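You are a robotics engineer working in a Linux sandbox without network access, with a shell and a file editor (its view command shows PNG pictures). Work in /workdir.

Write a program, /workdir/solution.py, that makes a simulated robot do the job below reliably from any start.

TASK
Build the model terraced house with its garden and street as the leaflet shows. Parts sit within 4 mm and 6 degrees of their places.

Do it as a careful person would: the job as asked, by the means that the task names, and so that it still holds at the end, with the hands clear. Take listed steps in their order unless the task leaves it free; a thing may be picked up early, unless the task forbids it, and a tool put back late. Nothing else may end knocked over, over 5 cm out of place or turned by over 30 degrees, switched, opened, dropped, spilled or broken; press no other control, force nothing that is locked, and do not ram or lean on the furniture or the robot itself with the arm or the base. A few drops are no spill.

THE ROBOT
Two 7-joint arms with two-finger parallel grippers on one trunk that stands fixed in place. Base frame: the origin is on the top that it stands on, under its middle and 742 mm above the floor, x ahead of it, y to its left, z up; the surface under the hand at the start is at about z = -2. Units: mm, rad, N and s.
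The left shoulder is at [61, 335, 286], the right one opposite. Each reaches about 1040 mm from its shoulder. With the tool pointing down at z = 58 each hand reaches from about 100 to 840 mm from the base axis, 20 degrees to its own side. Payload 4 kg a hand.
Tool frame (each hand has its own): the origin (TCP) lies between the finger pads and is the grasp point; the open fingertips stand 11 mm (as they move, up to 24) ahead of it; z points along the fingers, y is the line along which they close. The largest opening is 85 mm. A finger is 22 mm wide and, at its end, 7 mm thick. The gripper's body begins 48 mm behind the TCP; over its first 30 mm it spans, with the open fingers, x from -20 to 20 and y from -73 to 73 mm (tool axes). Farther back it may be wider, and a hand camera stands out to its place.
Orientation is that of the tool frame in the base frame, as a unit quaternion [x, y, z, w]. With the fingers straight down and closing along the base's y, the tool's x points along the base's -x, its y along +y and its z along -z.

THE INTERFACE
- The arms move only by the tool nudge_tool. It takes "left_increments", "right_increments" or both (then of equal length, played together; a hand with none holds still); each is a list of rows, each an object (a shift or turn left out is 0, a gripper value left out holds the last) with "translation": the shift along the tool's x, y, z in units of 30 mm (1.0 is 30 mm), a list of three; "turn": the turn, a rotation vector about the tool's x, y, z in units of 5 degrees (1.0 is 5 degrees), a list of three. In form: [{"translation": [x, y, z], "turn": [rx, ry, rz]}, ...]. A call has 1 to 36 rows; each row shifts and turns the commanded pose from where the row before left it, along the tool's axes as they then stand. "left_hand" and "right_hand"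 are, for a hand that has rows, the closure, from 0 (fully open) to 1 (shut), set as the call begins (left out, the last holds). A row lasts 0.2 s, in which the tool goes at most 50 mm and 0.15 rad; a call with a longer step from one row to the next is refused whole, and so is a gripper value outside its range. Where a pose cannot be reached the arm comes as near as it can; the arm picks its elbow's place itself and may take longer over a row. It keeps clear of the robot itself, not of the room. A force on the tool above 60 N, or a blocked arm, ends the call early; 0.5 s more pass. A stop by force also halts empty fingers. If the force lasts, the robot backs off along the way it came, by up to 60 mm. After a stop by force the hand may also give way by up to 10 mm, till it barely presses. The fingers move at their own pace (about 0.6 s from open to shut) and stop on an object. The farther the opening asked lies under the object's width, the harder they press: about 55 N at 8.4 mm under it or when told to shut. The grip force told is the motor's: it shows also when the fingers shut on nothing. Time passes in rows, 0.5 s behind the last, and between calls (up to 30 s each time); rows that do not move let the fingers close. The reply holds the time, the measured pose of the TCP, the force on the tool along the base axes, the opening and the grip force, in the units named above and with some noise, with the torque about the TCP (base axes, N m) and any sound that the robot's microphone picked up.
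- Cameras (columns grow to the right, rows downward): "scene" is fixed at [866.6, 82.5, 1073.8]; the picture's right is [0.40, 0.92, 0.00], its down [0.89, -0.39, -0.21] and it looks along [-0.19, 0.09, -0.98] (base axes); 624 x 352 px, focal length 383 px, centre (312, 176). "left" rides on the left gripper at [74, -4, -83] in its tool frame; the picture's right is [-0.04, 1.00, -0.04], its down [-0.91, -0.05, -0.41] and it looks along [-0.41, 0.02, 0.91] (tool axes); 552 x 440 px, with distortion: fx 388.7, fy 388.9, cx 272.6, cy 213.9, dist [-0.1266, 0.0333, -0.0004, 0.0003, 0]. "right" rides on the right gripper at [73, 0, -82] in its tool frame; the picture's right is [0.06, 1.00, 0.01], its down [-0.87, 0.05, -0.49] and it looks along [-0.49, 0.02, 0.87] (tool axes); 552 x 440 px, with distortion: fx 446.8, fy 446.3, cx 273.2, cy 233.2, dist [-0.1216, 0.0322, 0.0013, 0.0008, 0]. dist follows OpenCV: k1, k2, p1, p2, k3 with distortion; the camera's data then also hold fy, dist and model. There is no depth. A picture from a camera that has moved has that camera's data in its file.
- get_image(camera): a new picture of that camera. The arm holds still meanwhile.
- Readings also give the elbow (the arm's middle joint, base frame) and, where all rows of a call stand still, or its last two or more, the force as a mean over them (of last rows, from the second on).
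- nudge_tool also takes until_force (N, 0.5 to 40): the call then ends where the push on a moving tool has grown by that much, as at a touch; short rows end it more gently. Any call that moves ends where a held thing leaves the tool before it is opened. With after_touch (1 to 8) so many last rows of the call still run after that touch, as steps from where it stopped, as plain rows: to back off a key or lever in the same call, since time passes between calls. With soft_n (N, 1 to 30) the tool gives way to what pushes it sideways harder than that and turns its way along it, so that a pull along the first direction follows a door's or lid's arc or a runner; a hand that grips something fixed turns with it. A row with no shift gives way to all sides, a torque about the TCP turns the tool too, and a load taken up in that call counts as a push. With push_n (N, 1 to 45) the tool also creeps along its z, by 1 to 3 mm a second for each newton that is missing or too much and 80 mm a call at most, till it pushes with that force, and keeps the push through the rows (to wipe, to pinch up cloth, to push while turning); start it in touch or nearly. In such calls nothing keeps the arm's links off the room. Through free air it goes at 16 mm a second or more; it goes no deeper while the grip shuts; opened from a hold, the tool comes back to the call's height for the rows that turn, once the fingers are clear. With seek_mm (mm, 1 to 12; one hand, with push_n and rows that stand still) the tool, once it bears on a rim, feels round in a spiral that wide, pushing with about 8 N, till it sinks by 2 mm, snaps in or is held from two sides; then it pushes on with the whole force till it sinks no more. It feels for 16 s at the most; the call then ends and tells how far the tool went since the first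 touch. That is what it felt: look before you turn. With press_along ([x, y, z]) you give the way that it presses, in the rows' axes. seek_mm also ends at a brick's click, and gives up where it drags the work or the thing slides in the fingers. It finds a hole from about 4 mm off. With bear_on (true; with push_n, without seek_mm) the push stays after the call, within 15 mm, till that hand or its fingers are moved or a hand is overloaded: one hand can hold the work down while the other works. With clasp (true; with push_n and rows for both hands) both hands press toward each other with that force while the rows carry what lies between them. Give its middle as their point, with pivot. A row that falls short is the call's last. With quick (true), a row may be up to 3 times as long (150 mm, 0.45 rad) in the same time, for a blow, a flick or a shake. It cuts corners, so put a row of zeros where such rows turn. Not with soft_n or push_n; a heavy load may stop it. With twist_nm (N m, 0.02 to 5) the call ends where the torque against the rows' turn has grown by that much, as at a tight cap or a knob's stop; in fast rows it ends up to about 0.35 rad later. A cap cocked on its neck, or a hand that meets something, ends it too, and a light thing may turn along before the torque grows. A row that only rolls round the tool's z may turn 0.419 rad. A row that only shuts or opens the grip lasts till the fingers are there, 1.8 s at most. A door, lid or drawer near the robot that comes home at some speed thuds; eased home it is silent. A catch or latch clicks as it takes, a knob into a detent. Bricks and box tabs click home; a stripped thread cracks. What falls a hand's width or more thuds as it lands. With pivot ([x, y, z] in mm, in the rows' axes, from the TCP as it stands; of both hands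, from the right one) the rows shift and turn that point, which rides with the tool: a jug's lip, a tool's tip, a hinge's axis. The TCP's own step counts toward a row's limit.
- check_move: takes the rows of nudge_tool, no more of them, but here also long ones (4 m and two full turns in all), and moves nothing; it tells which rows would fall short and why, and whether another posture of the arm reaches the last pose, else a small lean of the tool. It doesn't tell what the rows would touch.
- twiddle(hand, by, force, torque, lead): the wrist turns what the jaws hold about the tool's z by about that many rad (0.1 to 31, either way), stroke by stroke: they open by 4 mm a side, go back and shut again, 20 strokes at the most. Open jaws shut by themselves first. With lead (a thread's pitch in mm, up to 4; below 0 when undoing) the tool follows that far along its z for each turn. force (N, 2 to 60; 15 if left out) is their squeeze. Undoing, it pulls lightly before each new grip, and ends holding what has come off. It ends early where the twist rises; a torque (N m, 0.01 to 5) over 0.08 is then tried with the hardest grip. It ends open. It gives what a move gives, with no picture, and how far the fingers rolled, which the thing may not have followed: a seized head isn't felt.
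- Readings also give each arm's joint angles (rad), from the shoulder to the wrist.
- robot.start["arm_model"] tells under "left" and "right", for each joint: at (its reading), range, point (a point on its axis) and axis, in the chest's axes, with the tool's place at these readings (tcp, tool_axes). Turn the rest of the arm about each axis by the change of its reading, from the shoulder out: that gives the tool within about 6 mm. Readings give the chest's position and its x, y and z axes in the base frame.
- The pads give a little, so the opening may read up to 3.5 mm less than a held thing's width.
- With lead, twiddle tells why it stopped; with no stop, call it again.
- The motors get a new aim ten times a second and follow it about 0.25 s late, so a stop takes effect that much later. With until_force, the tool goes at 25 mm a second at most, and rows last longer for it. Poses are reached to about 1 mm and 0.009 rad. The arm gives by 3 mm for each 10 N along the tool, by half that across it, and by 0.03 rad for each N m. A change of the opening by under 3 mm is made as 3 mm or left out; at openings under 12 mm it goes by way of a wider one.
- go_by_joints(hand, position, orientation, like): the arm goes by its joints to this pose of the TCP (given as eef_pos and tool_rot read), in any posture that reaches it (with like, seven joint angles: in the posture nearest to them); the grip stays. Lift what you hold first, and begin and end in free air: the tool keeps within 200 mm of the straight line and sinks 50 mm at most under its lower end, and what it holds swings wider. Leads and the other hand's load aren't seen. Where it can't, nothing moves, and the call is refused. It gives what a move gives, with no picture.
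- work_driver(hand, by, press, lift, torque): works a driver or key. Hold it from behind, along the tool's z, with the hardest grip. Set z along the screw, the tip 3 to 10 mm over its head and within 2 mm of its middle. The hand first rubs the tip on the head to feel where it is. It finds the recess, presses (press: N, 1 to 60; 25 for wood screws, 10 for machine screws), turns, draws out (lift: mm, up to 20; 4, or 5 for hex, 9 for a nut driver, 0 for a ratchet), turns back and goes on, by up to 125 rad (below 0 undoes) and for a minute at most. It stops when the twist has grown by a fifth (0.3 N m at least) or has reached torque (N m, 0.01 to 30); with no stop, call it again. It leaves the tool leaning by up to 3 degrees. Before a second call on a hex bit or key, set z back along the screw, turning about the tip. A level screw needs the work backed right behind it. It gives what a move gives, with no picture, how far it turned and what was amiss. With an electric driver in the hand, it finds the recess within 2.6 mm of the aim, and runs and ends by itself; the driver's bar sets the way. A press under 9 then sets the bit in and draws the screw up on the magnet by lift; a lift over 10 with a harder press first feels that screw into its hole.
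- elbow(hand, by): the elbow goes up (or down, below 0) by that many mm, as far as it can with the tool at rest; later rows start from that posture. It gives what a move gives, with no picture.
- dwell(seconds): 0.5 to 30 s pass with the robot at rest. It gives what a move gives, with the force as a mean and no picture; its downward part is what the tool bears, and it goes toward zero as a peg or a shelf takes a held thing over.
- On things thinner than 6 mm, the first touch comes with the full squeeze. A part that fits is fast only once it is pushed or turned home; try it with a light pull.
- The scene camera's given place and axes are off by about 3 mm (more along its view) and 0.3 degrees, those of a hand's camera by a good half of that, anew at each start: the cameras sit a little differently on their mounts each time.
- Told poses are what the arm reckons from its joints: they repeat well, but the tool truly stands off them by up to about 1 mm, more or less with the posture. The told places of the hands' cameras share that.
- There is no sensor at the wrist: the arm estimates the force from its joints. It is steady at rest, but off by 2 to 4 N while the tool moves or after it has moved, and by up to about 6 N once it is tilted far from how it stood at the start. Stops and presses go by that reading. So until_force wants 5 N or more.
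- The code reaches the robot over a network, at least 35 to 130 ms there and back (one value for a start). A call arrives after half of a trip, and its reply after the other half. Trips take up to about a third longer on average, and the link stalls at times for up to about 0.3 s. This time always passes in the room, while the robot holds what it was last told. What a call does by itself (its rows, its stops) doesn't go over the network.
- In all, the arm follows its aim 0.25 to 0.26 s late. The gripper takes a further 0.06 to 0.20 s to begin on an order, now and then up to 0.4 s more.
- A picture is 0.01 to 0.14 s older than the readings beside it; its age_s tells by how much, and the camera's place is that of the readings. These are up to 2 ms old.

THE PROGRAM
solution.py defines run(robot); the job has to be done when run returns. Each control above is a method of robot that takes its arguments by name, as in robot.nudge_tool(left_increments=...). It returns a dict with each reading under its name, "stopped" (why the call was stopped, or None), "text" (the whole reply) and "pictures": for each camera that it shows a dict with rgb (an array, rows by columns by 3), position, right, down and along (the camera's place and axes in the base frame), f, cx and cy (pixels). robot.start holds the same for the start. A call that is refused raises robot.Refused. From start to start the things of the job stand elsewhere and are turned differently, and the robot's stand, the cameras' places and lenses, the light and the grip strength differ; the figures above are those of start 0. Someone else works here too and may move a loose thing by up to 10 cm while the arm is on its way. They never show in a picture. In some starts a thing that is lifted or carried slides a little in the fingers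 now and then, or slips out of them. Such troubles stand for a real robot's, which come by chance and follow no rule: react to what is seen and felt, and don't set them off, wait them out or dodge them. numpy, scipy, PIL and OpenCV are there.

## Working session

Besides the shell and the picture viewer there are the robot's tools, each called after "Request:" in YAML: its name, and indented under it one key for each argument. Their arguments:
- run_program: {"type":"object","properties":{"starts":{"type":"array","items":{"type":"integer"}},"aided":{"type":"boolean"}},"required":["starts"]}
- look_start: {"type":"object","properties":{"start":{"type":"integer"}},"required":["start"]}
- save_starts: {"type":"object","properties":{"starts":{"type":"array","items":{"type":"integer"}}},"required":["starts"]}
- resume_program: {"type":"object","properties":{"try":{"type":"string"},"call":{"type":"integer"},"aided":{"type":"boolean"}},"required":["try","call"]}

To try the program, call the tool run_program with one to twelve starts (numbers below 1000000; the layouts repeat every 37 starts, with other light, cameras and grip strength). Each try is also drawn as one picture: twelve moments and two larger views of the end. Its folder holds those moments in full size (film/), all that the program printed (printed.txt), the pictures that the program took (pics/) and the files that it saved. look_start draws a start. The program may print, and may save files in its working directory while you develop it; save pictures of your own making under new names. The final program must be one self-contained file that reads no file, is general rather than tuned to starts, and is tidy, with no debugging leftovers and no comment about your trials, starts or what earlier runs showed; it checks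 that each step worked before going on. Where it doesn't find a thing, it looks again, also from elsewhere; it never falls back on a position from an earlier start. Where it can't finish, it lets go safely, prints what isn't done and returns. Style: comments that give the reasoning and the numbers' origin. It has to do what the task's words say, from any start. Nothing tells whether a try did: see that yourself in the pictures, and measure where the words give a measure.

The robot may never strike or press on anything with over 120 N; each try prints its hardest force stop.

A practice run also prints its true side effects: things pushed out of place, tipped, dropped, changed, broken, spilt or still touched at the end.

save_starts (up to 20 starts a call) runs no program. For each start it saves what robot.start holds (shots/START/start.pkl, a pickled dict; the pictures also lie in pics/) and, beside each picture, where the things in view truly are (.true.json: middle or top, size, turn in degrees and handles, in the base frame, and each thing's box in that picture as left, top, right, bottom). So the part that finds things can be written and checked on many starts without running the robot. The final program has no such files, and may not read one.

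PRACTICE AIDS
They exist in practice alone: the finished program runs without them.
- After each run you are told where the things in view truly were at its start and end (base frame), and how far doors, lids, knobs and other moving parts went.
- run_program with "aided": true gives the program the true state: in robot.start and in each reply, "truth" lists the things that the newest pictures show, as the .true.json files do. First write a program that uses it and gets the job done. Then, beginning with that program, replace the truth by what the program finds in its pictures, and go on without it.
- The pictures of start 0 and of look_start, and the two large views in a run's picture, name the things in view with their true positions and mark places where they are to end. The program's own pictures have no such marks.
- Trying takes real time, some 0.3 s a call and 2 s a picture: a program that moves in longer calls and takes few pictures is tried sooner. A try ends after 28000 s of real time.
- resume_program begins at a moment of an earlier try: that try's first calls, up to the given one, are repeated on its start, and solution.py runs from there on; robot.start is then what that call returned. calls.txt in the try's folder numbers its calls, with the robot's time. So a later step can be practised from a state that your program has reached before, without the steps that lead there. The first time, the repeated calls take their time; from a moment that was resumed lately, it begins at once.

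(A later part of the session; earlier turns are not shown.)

View /workdir/tmp/a.png

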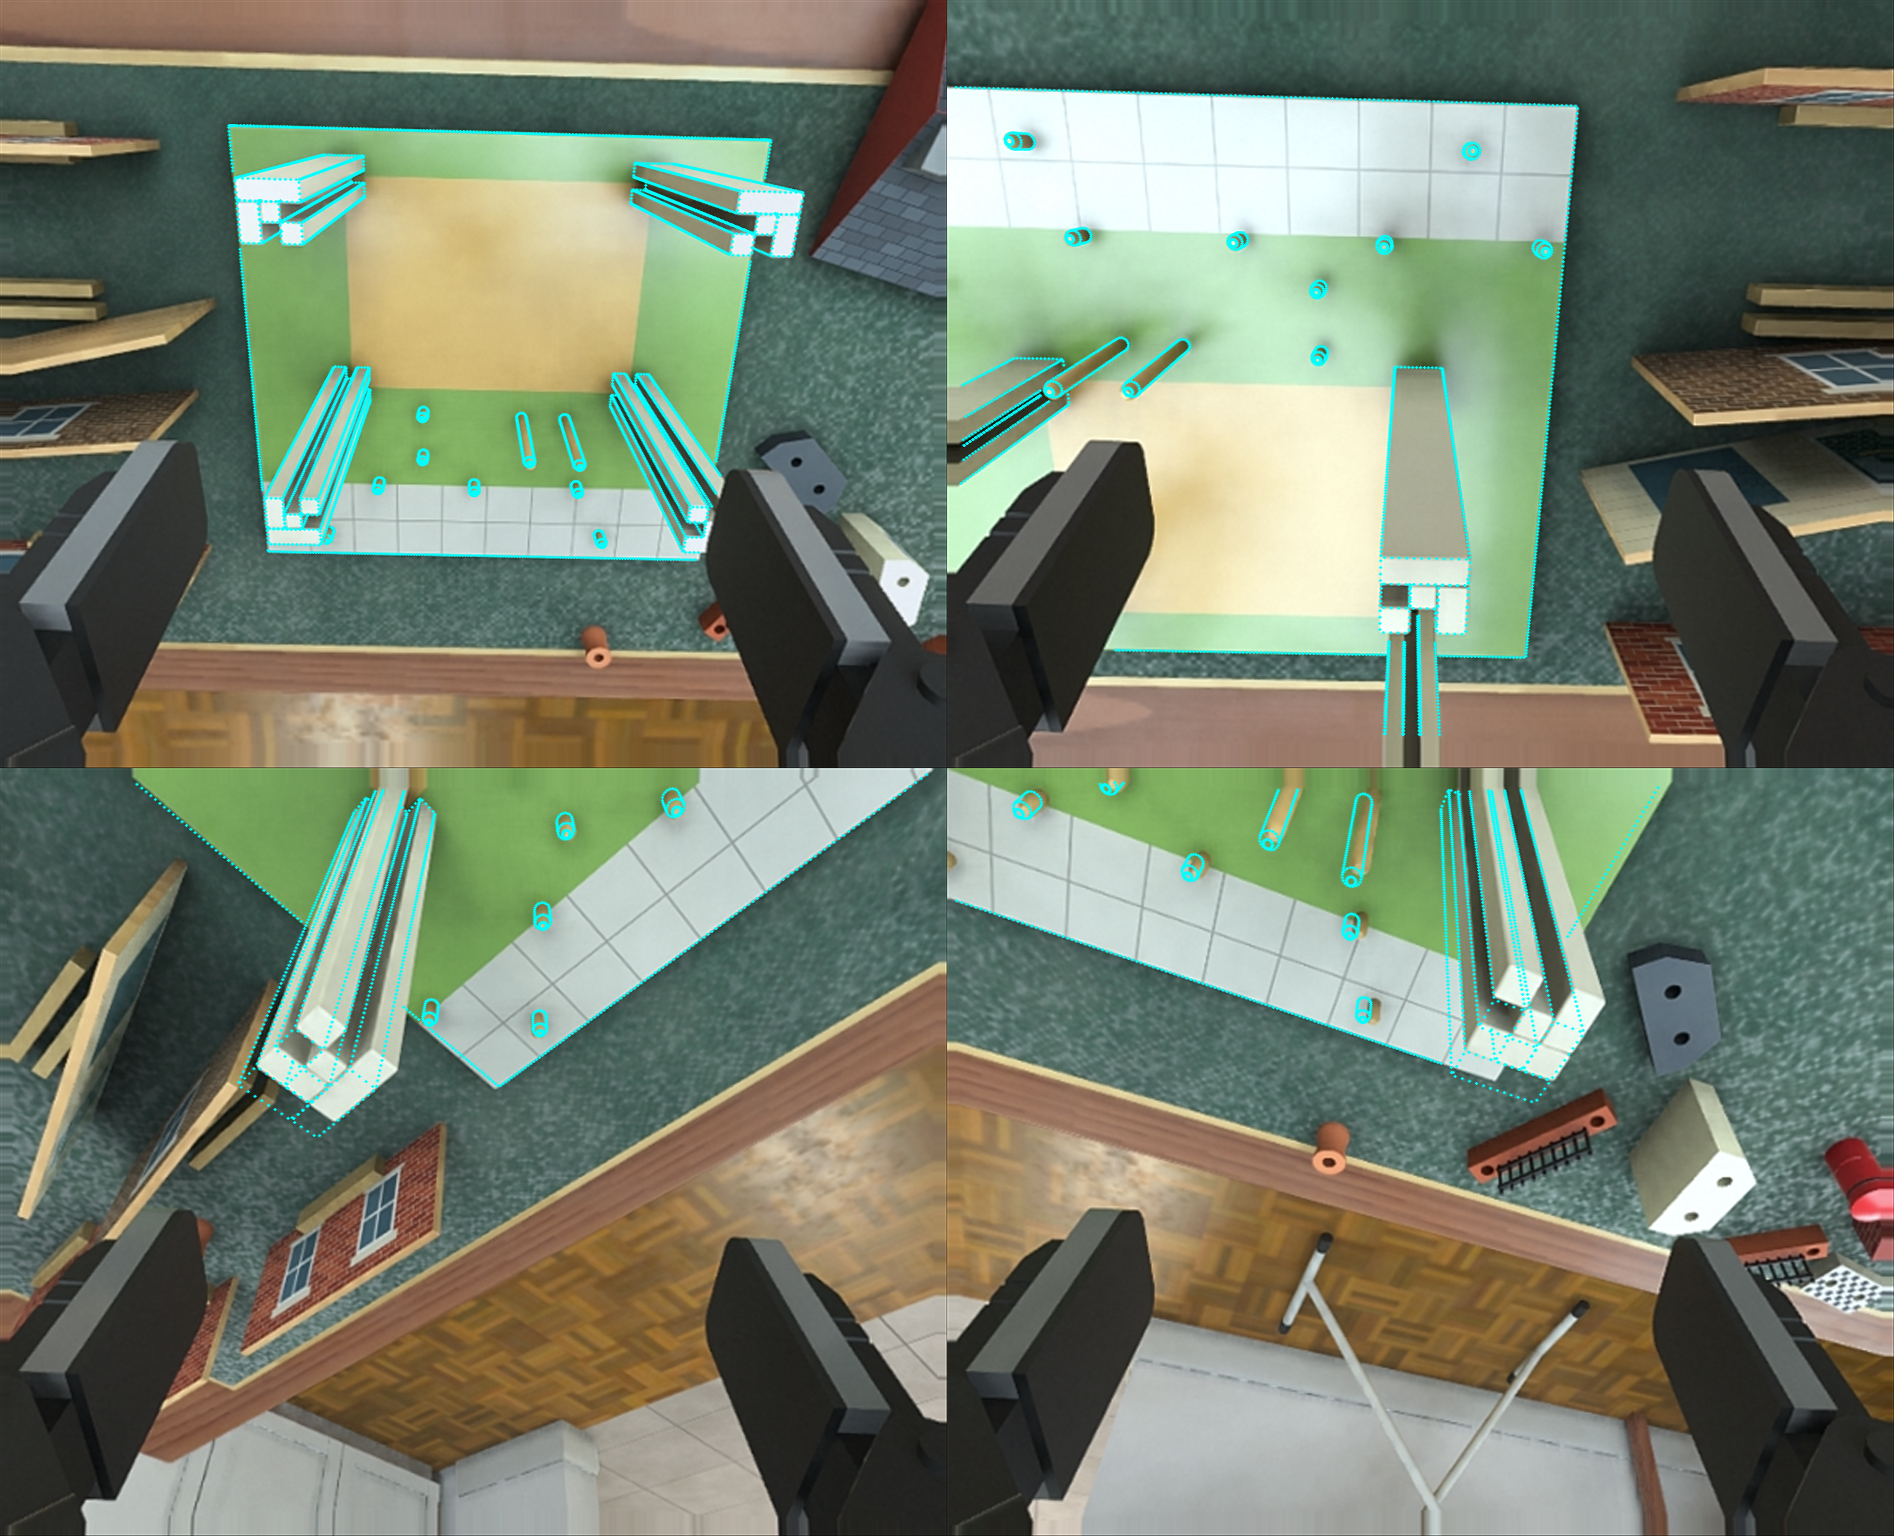

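```bash
cd /workdir && ls -la . src dev runs shots && cat src/01_geom.py src/02_shapes.py
```

```text
.:
total 48
drwxr-xr-x  9 agent agent 4096 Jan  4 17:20 .
drwxr-xr-x 22 root  root  4096 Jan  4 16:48 ..
drwxr-xr-x  2 agent agent 4096 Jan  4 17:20 dev
drwxr-xr-x  2 agent agent 4096 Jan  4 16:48 pics
drwxr-xr-x 19 agent agent 4096 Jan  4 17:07 runs
drwxr-xr-x 14 agent agent 4096 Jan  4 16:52 shots
-rw-r--r--  1 agent agent 5876 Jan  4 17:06 solution.py
drwxr-xr-x  2 agent agent 4096 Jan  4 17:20 src
drwxr-xr-x  3 agent agent 4096 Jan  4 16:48 start0
drwxr-xr-x  2 agent agent 4096 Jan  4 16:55 tmp

dev:
total 48
drwxr-xr-x 2 agent agent 4096 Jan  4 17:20 .
drwxr-xr-x 9 agent agent 4096 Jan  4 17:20 ..
-rw-r--r-- 1 agent agent 2157 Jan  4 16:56 base.py
-rw-r--r-- 1 agent agent 1373 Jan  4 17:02 cam.py
-rw-r--r-- 1 agent agent  423 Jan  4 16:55 e1.py
-rw-r--r-- 1 agent agent 1249 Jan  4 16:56 e2.py
-rw-r--r-- 1 agent agent 2047 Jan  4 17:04 e3.py
-rw-r--r-- 1 agent agent 3719 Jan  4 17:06 e4.py
-rw-r--r-- 1 agent agent 1458 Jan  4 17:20 lib.py
-rw-r--r-- 1 agent agent 1037 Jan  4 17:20 m1.py
-rw-r--r-- 1 agent agent 1019 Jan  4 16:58 mont.py
-rw-r--r-- 1 agent agent 2106 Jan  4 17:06 t_ik.py

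runs:
total 76
drwxr-xr-x 19 agent agent 4096 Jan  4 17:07 .
drwxr-xr-x  9 agent agent 4096 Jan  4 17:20 ..
drwxr-xr-x  3 agent agent 4096 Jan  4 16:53 002_start3
drwxr-xr-x  4 agent agent 4096 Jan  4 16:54 003_start0
drwxr-xr-x  4 agent agent 4096 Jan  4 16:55 004_start0
drwxr-xr-x  4 agent agent 4096 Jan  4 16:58 005_start0
drwxr-xr-x  4 agent agent 4096 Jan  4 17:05 006_start0
drwxr-xr-x  4 agent agent 4096 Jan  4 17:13 007_start0
drwxr-xr-x  4 agent agent 4096 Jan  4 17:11 007_start1
drwxr-xr-x  4 agent agent 4096 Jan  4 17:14 007_start10
drwxr-xr-x  4 agent agent 4096 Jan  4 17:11 007_start11
drwxr-xr-x  4 agent agent 4096 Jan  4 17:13 007_start2
drwxr-xr-x  4 agent agent 4096 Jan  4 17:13 007_start3
drwxr-xr-x  4 agent agent 4096 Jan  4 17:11 007_start4
drwxr-xr-x  4 agent agent 4096 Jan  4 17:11 007_start5
drwxr-xr-x  4 agent agent 4096 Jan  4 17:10 007_start6
drwxr-xr-x  4 agent agent 4096 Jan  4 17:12 007_start7
drwxr-xr-x  4 agent agent 4096 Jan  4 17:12 007_start8
drwxr-xr-x  4 agent agent 4096 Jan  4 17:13 007_start9

shots:
total 56
drwxr-xr-x 14 agent agent 4096 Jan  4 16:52 .
drwxr-xr-x  9 agent agent 4096 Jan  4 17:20 ..
drwxr-xr-x  3 agent agent 4096 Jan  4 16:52 0
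drwxr-xr-x  3 agent agent 4096 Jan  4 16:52 1
drwxr-xr-x  3 agent agent 4096 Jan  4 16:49 10
drwxr-xr-x  3 agent agent 4096 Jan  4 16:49 11
drwxr-xr-x  3 agent agent 4096 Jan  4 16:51 2
drwxr-xr-x  3 agent agent 4096 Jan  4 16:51 3
drwxr-xr-x  3 agent agent 4096 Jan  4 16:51 4
drwxr-xr-x  3 agent agent 4096 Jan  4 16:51 5
drwxr-xr-x  3 agent agent 4096 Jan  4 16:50 6
drwxr-xr-x  3 agent agent 4096 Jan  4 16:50 7
drwxr-xr-x  3 agent agent 4096 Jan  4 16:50 8
drwxr-xr-x  3 agent agent 4096 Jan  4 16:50 9

src:
total 40
drwxr-xr-x 2 agent agent  4096 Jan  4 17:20 .
drwxr-xr-x 9 agent agent  4096 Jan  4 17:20 ..
-rw-r--r-- 1 agent agent  1570 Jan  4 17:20 01_geom.py
-rw-r--r-- 1 agent agent 13637 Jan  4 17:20 02_shapes.py
-rw-r--r-- 1 agent agent  8442 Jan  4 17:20 03_vision.py
"""Builds the model terraced house, with its garden and street, in the leaflet's order."""
import itertools
from functools import lru_cache

import cv2
import numpy as np
from scipy.spatial import ConvexHull
from scipy.spatial.transform import Rotation

X, Y, Z = np.eye(3)
DEG = np.pi / 180


# ---------------------------------------------------------------------------------------------
# Poses: 4 x 4 matrices, in mm and rad
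# ---------------------------------------------------------------------------------------------

def pose(position=(0, 0, 0), turn=(0, 0, 0)):
    """The pose with this position and this rotation vector."""
    matrix = np.eye(4)
    matrix[:3, :3] = cv2.Rodrigues(np.asarray(turn, float))[0]
    matrix[:3, 3] = position
    return matrix


def frame(position, x_axis, y_axis, z_axis):
    matrix = np.eye(4)
    matrix[:3] = np.column_stack([x_axis, y_axis, z_axis, position])
    return matrix


def inv(matrix):
    return np.linalg.inv(matrix)


def apply(matrix, points):
    return np.asarray(points) @ matrix[:3, :3].T + matrix[:3, 3]


def rotate(matrix, vectors):
    return np.asarray(vectors) @ matrix[:3, :3].T


def raised(matrix, height):
    return pose((0, 0, height)) @ matrix


def turn_between(start, end):
    """Rotation vector, in base axes, that takes one pose's axes to the other's."""
    return Rotation.from_matrix(end[:3, :3] @ start[:3, :3].T).as_rotvec()


def length(vectors):
    return np.linalg.norm(vectors, axis=-1)


def unit(vectors):
    return vectors / np.maximum(length(vectors), 1e-9)[..., None]


# ---------------------------------------------------------------------------------------------
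# Shapes: every thing is a few convex solids, with printed lines and coloured patches
# ---------------------------------------------------------------------------------------------

def box(xs, ys, zs):
    """Corners of a box; a single number stands for that much to either side of zero."""
    spans = [(-span, span) if np.isscalar(span) else span for span in (xs, ys, zs)]
    return np.array(list(itertools.product(*spans)), float)


def prism(outline, height):
    return np.array([(x, y, z) for x, y in outline for z in (0, height)], float)


def ring(radius, z, x=0.0, y=0.0, sides=20):
    angles = np.arange(sides + 1) * 2 * np.pi / sides
    return np.column_stack([x + radius * np.cos(angles), y + radius * np.sin(angles),
                            np.full(sides + 1, float(z))])


def turned(profile, x=0.0, y=0.0, sides=20):
    """Corners of a solid of revolution, from (radius, height) pairs."""
    return np.vstack([ring(radius, z, x, y, sides)[:-1] for radius, z in profile])


def peg(x, y, foot, top):
    return turned([(2.5, foot), (2.5, top - 2.5), (1.2, top)], x, y)


class Solid:
    """The convex hull of some corners, as planes (outward normal, offset), edges and triangles."""

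    def __init__(self, corners, colour):
        hull = ConvexHull(corners)
        self.colour = colour
        self.corners = corners[hull.vertices]
        self.middle = (self.corners.min(0) + self.corners.max(0)) / 2
        self.radius = length(self.corners - self.middle).max()
        self.planes = np.unique(hull.equations.round(5) + 0.0, axis=0)
        self.triangles, self.normals = corners[hull.simplices], hull.equations[:, :3]
        self.edges = [(*corners[np.delete(hull.simplices[i], k)], self.normals[i], self.normals[j])
                      for i, row in enumerate(hull.neighbors) for k, j in enumerate(row)
                      if i < j and self.normals[i] @ self.normals[j] < 0.9999]

    def outside(self, points):
        """How far points lie outside (at least); negative inside."""
        return (points @ self.planes[:, :3].T + self.planes[:, 3]).max(-1)

    def crossing(self, origins, rays, swell=0.0):
        """Where the lines origin + t * ray enter and leave; they miss where enter > leave."""
        height = origins @ self.planes[:, :3].T + self.planes[:, 3] - swell
        rate = rays @ self.planes[:, :3].T
        rate = np.where(np.abs(rate) < 1e-9, 1e-9, rate)
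        t = -height / rate
        return np.where(rate < 0, t, -np.inf).max(-1), np.where(rate > 0, t, np.inf).min(-1)


class Shape:
    """A thing's model, with sample points on its edges and faces to compare with pictures.

    solids:  (corners, colour); one without a colour takes up room but is not looked for
    lines:   (points, outward normal) of printed lines and the rims of holes
    patches: (corners of a box, colour) for the surface inside that box
    """

    def __init__(self, solids, lines=(), patches=(), scale=1.0, pitch=1.5):
        self.solids = [Solid(corners * scale, colour) for corners, colour in solids]
        self.corners = np.vstack([solid.corners for solid in self.solids])
        self.low, self.high = self.corners.min(0), self.corners.max(0)
        self.middle = (self.low + self.high) / 2
        self.radius = length(self.corners - self.middle).max()
        drawn = [solid for solid in self.solids if solid.colour]
        edges = [edge for solid in drawn for edge in solid.edges]
        for points, normal in lines:
            points = np.asarray(points, float) * scale
            edges += [(a, b, normal, normal) for a, b in zip(points, points[1:])]
        self.points, self.steps, self.sides = self._along(edges, pitch)
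        # Facets that meet at under 25 degrees stand for a smooth surface: only its outline shows.
        bend = (self.sides[:, 0] * self.sides[:, 1]).sum(1)
        self.sharp = (bend < np.cos(25 * DEG)) | (bend > 0.9999)
        self.cage = np.vstack([self.corners, self._along(
            [edge for solid in self.solids for edge in solid.edges], 3.0)[0]])
        self._paint(drawn, [(corners * scale, colour) for corners, colour in patches])

    @staticmethod
    def _along(edges, pitch):
        """Points along edges, the stretch of edge each stands for, and the two faces' normals."""
        edges = np.array(edges, float)
        counts = np.maximum(1, np.round(length(edges[:, 1] - edges[:, 0]) / pitch)).astype(int)
        which = np.repeat(np.arange(len(edges)), counts)
        steps = ((edges[:, 1] - edges[:, 0]) / counts[:, None])[which]
        index = np.concatenate([np.arange(count) + 0.5 for count in counts])
        return edges[which, 0] + steps * index[:, None], steps, edges[which, 2:]

    def _paint(self, solids, patches, count=900):
        """Scatters spots over the outer surface and notes each one's normal and colour."""
        triangles = np.vstack([solid.triangles for solid in solids])
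        normals = np.vstack([solid.normals for solid in solids])
        colours = np.array([solid.colour for solid in solids for _ in solid.triangles], object)
        areas = length(np.cross(triangles[:, 1] - triangles[:, 0], triangles[:, 2] - triangles[:, 0]))
        random = np.random.default_rng(0)
        which = random.choice(len(areas), count, p=areas / areas.sum())
        spots = (triangles[which] * random.dirichlet(np.ones(3), count)[:, :, None]).sum(1)
        normals, colours = normals[which], colours[which]
        for corners, colour in patches:
            colours[((spots > corners.min(0) - 0.01) & (spots < corners.max(0) + 0.01)).all(1)] = colour
        bare = self.outside(spots + 0.5 * normals) > 0.2
        self.spots, self.spot_normals, self.spot_colours = spots[bare], normals[bare], colours[bare]

    def outside(self, points):
        return np.min([solid.outside(points) for solid in self.solids], axis=0)

    def blocks(self, eye, points, swell, spare):
        """Which sight lines from eye to points enter the shape over `spare` mm before they end."""
        reach, rays = length(points - eye), unit(points - eye)
        blocked = np.zeros(len(points), bool)
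        for solid in self.solids:
            along = np.clip(rays @ (solid.middle - eye), 0, reach)
            near = np.flatnonzero(~blocked & (length(eye + rays * along[:, None] - solid.middle)
                                              < solid.radius + 3))
            if len(near):
                enter, leave = solid.crossing(eye, rays[near], swell)
                blocked[near] = (0 < enter) & (enter < leave) & (enter < reach[near] - spare)
        return blocked


class Thing:
    """A shape at a pose in the base frame."""

    def __init__(self, name, shape, where):
        self.name, self.shape, self.pose = name, shape, where
        self.fitted = False

    @property
    def middle(self):
        return apply(self.pose, self.shape.middle)


# --- The hand, in its tool frame (from the robot's description and its outline in pictures) ---

WIDEST = 85.2
PAD_LENGTH, PAD_HALF_WIDTH = 37.5, 11.0


def fingertip(width):
    """How far the tips stand ahead of the TCP: they swing on 57.5 mm links, from 11 to 24 mm."""
    return np.sqrt(57.5 ** 2 - (width / 2 - 5.7) ** 2) - 33


@lru_cache(maxsize=None)
def hand_shape(width):
    tip, gap = fingertip(width), width / 2
    linkage = [(14, gap + 1, tip - 39), (14, gap + 14, tip - 38), (14, gap + 29, tip - 45),
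               (19.5, gap + 1, tip - 50), (19.5, gap + 14, tip - 50), (14, gap + 33, tip - 52),
               (14, 63 + 0.1 * width, -62 - 0.28 * width), (14, 58 + 0.1 * width, -72 - 0.28 * width),
               (19.5, 7, -85)]
    finger = [(box(PAD_HALF_WIDTH, (gap, gap + 7), (tip - PAD_LENGTH, tip)), "black"),
              (box(8, (gap + 7, gap + 13.5), (tip - 39, tip - 6)), None),
              (np.array([(side * x, y, z) for x, y, z in linkage for side in (-1, 1)]), None)]
    camera = [(x, y, z) for x, z in ((60, -88), (80, -77), (98, -107), (76, -120), (36, -126), (36, -112))
              for y in (-22, 22)]
    body = [np.vstack([box(19, 22, (-47, -47)), box(24, 42, (-82, -100))]),
            turned([(30, -90), (38, -104), (38, -150), (46, -155), (46, -215)], sides=10),
            np.array(camera, float), box((-56, -28), 22, (-126, -78)), box((0, 82), 46, (-195, -145))]
    return Shape([(corners * (1, side, 1), colour) for corners, colour in finger for side in (-1, 1)]
                 + [(corners, None) for corners in body])


# --- The kit, as measured in close pictures, for a plot 240 mm wide; it comes in several sizes. ---
# A part's origin is the middle of its underside. The plot's is the middle of its top, with x to
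# the right and y to the back as seen from the street.

HOUSE_Y, HALF_FRONT, HALF_SIDE = 40.0, 70.0, 50.0       # the walls' middle lines
POST_TOP, WALL_HEIGHT = 133.0, 65.0
BAY, PATH = (25.0, -25.5), (-34.0, -34.5)
RAILINGS = ((-85.0, -62.0), (19.0, -62.0))
TREE, PILLAR_BOX, LAMP = (100.0, -44.0), (-85.0, -94.0), (62.0, -94.0)
CHIMNEY_X, CHIMNEY_Z, CHIMNEY_PEG = -70.0, 54.0, 87.0   # on the roof
SHORT_PEG, LONG_PEG = 11.0, 55.0
MAT_HEIGHT = 7.5


def holes(places, height):
    return [(ring(3, z, x, y), normal) for x, y in places for z, normal in ((height, Z), (0, -Z))]


def rectangle(xs, ys, z):
    return [(xs[i], ys[j], z) for i, j in ((0, 0), (1, 0), (1, 1), (0, 1), (0, 0))]


def plot_model():
    # A post is four bars that leave two grooves, 5.6 mm wide for walls of 4 mm.
    bars = [box((-8.8, 8.8), (2.8, 8.8), (0, POST_TOP)), box((2.8, 8.8), (-8.8, 2.8), (0, POST_TOP)),
            box(2.8, 2.8, (0, POST_TOP)), box((-8.8, -2.8), (-8.8, -2.8), (0, POST_TOP))]
    posts = [((bar + (HALF_FRONT, HALF_SIDE, 0)) * (i, j, 1) + (0, HOUSE_Y, 0), "cream")
             for bar in bars for i in (-1, 1) for j in (-1, 1)]
    short = [(PATH[0], PATH[1] + side) for side in (-12, 12)] + [TREE, PILLAR_BOX, LAMP]
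    short += [(x + side, y) for x, y in RAILINGS for side in (-27, 27)]
    pegs = [(peg(x, y, 0, SHORT_PEG), "peg") for x, y in short]
    pegs += [(peg(BAY[0] + side, BAY[1], 0, LONG_PEG), "peg") for side in (-11, 11)]
    return dict(solids=[(box(120, 110, (-10, 0)), "lawn")] + posts + pegs,
                lines=[(rectangle((-70, 70), (-10, 90), 0), Z), ([(-120, -66, 0), (120, -66, 0)], Z)],
                patches=[(box(120, 110, (-10, -0.1)), "peg"), (box(120, (-110, -66), 0), "paving"),
                         (box(70, (-10, 90), 0), "wood")], pitch=2.0)


def wall_model(width, face, back=None, panes=()):
    half = width / 2
    patches = [(box(half, (-2, -2), (0, WALL_HEIGHT)), face), (box(half, (2, 2), (0, WALL_HEIGHT)), back or face)]
    patches += [(box(xs, (-2, -2 if back else 2), zs), "glass") for xs, zs in panes]
    return dict(solids=[(box(half, 2, (0, WALL_HEIGHT)), "wood")], patches=patches, pitch=2.0)


def roof_model():
    gable = [(x, y, z) for x in (-82, 82) for y, z in ((-66, 6), (66, 6), (-66, 8), (66, 8), (0, 51))]
    return dict(solids=[(np.array(gable, float), "slate"), (box((-48, 79), 3, (47, 62)), "clay"),
                        (box((CHIMNEY_X - 13, CHIMNEY_X + 13), 22, (36, CHIMNEY_Z)), "lead"),
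                        (box(60, 40, (0, 6)), None)]
                + [(peg(CHIMNEY_X, side, CHIMNEY_Z, CHIMNEY_PEG), "peg") for side in (-11, 11)],
                patches=[(box((side, side), 66, (0, 51)), "brick") for side in (-82, 82)], pitch=2.0)


def bay_outline(half, front_half, front):
    return [(side * x, y) for x, y in ((half, 12), (half, 0), (front_half, front)) for side in (-1, 1)]


MODELS = {
    "plot": plot_model(),
    "roof": roof_model(),
    "door wall": wall_model(132.8, "cream", "wood", [((-44, -24), (4, 44)), ((5, 45), (8, 50))]),
    "yard wall": wall_model(132.8, "stock", panes=[((-16, 16), (22, 50))]),
    "window wall": wall_model(132.8, "brick", panes=[((-38, -18), (16, 48)), ((18, 38), (16, 48))]),
    "plain wall": wall_model(92.8, "brick"),
    "bay window": dict(solids=[(prism(bay_outline(24, 15, -12), 46), "cream")],
                       lines=holes([(-11, 0), (11, 0)], 46)),
    "bay roof": dict(solids=[(prism(bay_outline(26, 17, -14), 11), "slate")],
                     lines=holes([(-11, 0), (11, 0)], 11)),
    "path": dict(solids=[(box(13, 21, (0, 10)), "cream")], lines=holes([(0, -12), (0, 12)], 10),
                 patches=[(box(13, 21, (10, 10)), "tiles")]),
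    "stack": dict(solids=[(box(11, 20, (0, 24)), "brick")], lines=holes([(0, -11), (0, 11)], 24)),
    "railing": dict(solids=[(box(34, 6, (0, 11)), "brick"), (box(23, 1.2, (11, 26)), "black"),
                            (box(23, 1.2, (26, 31)), None)], lines=holes([(-27, 0), (27, 0)], 11)),
    "pot": dict(solids=[(turned([(7.2, 0), (7.2, 3)]), "clay"), (turned([(6.4, 3), (6.0, 16)]), "clay"),
                        (turned([(7.0, 16), (7.0, 19)]), "clay")], lines=holes([(0, 0)], 19)),
    "pillar box": dict(solids=[(turned([(9.5, 0), (9.5, 38)]), "red"),
                               (turned([(10.5, 38), (10.5, 41), (8, 43.5), (3, 45)]), "red")]),
    "tree": dict(solids=[(turned([(7, 0), (7, 12)]), "bark"), (turned([(3.5, 12), (3.5, 24)]), "bark"),
                         (turned([(4, 22), (11, 28), (15, 38), (14.5, 48), (11, 58), (6, 65), (1, 68)]), "leaf")]),
    "lamp": dict(solids=[(turned([(7, 0), (7, 12), (3, 20)]), "black"), (turned([(2.8, 20), (2.8, 66)]), "black"),
                         (turned([(4, 66), (7, 78)]), "peg"), (turned([(7.5, 78), (0.5, 86)]), "black")]),
}


def model(name, scale):
    return Shape(scale=scale, **MODELS[name])
```

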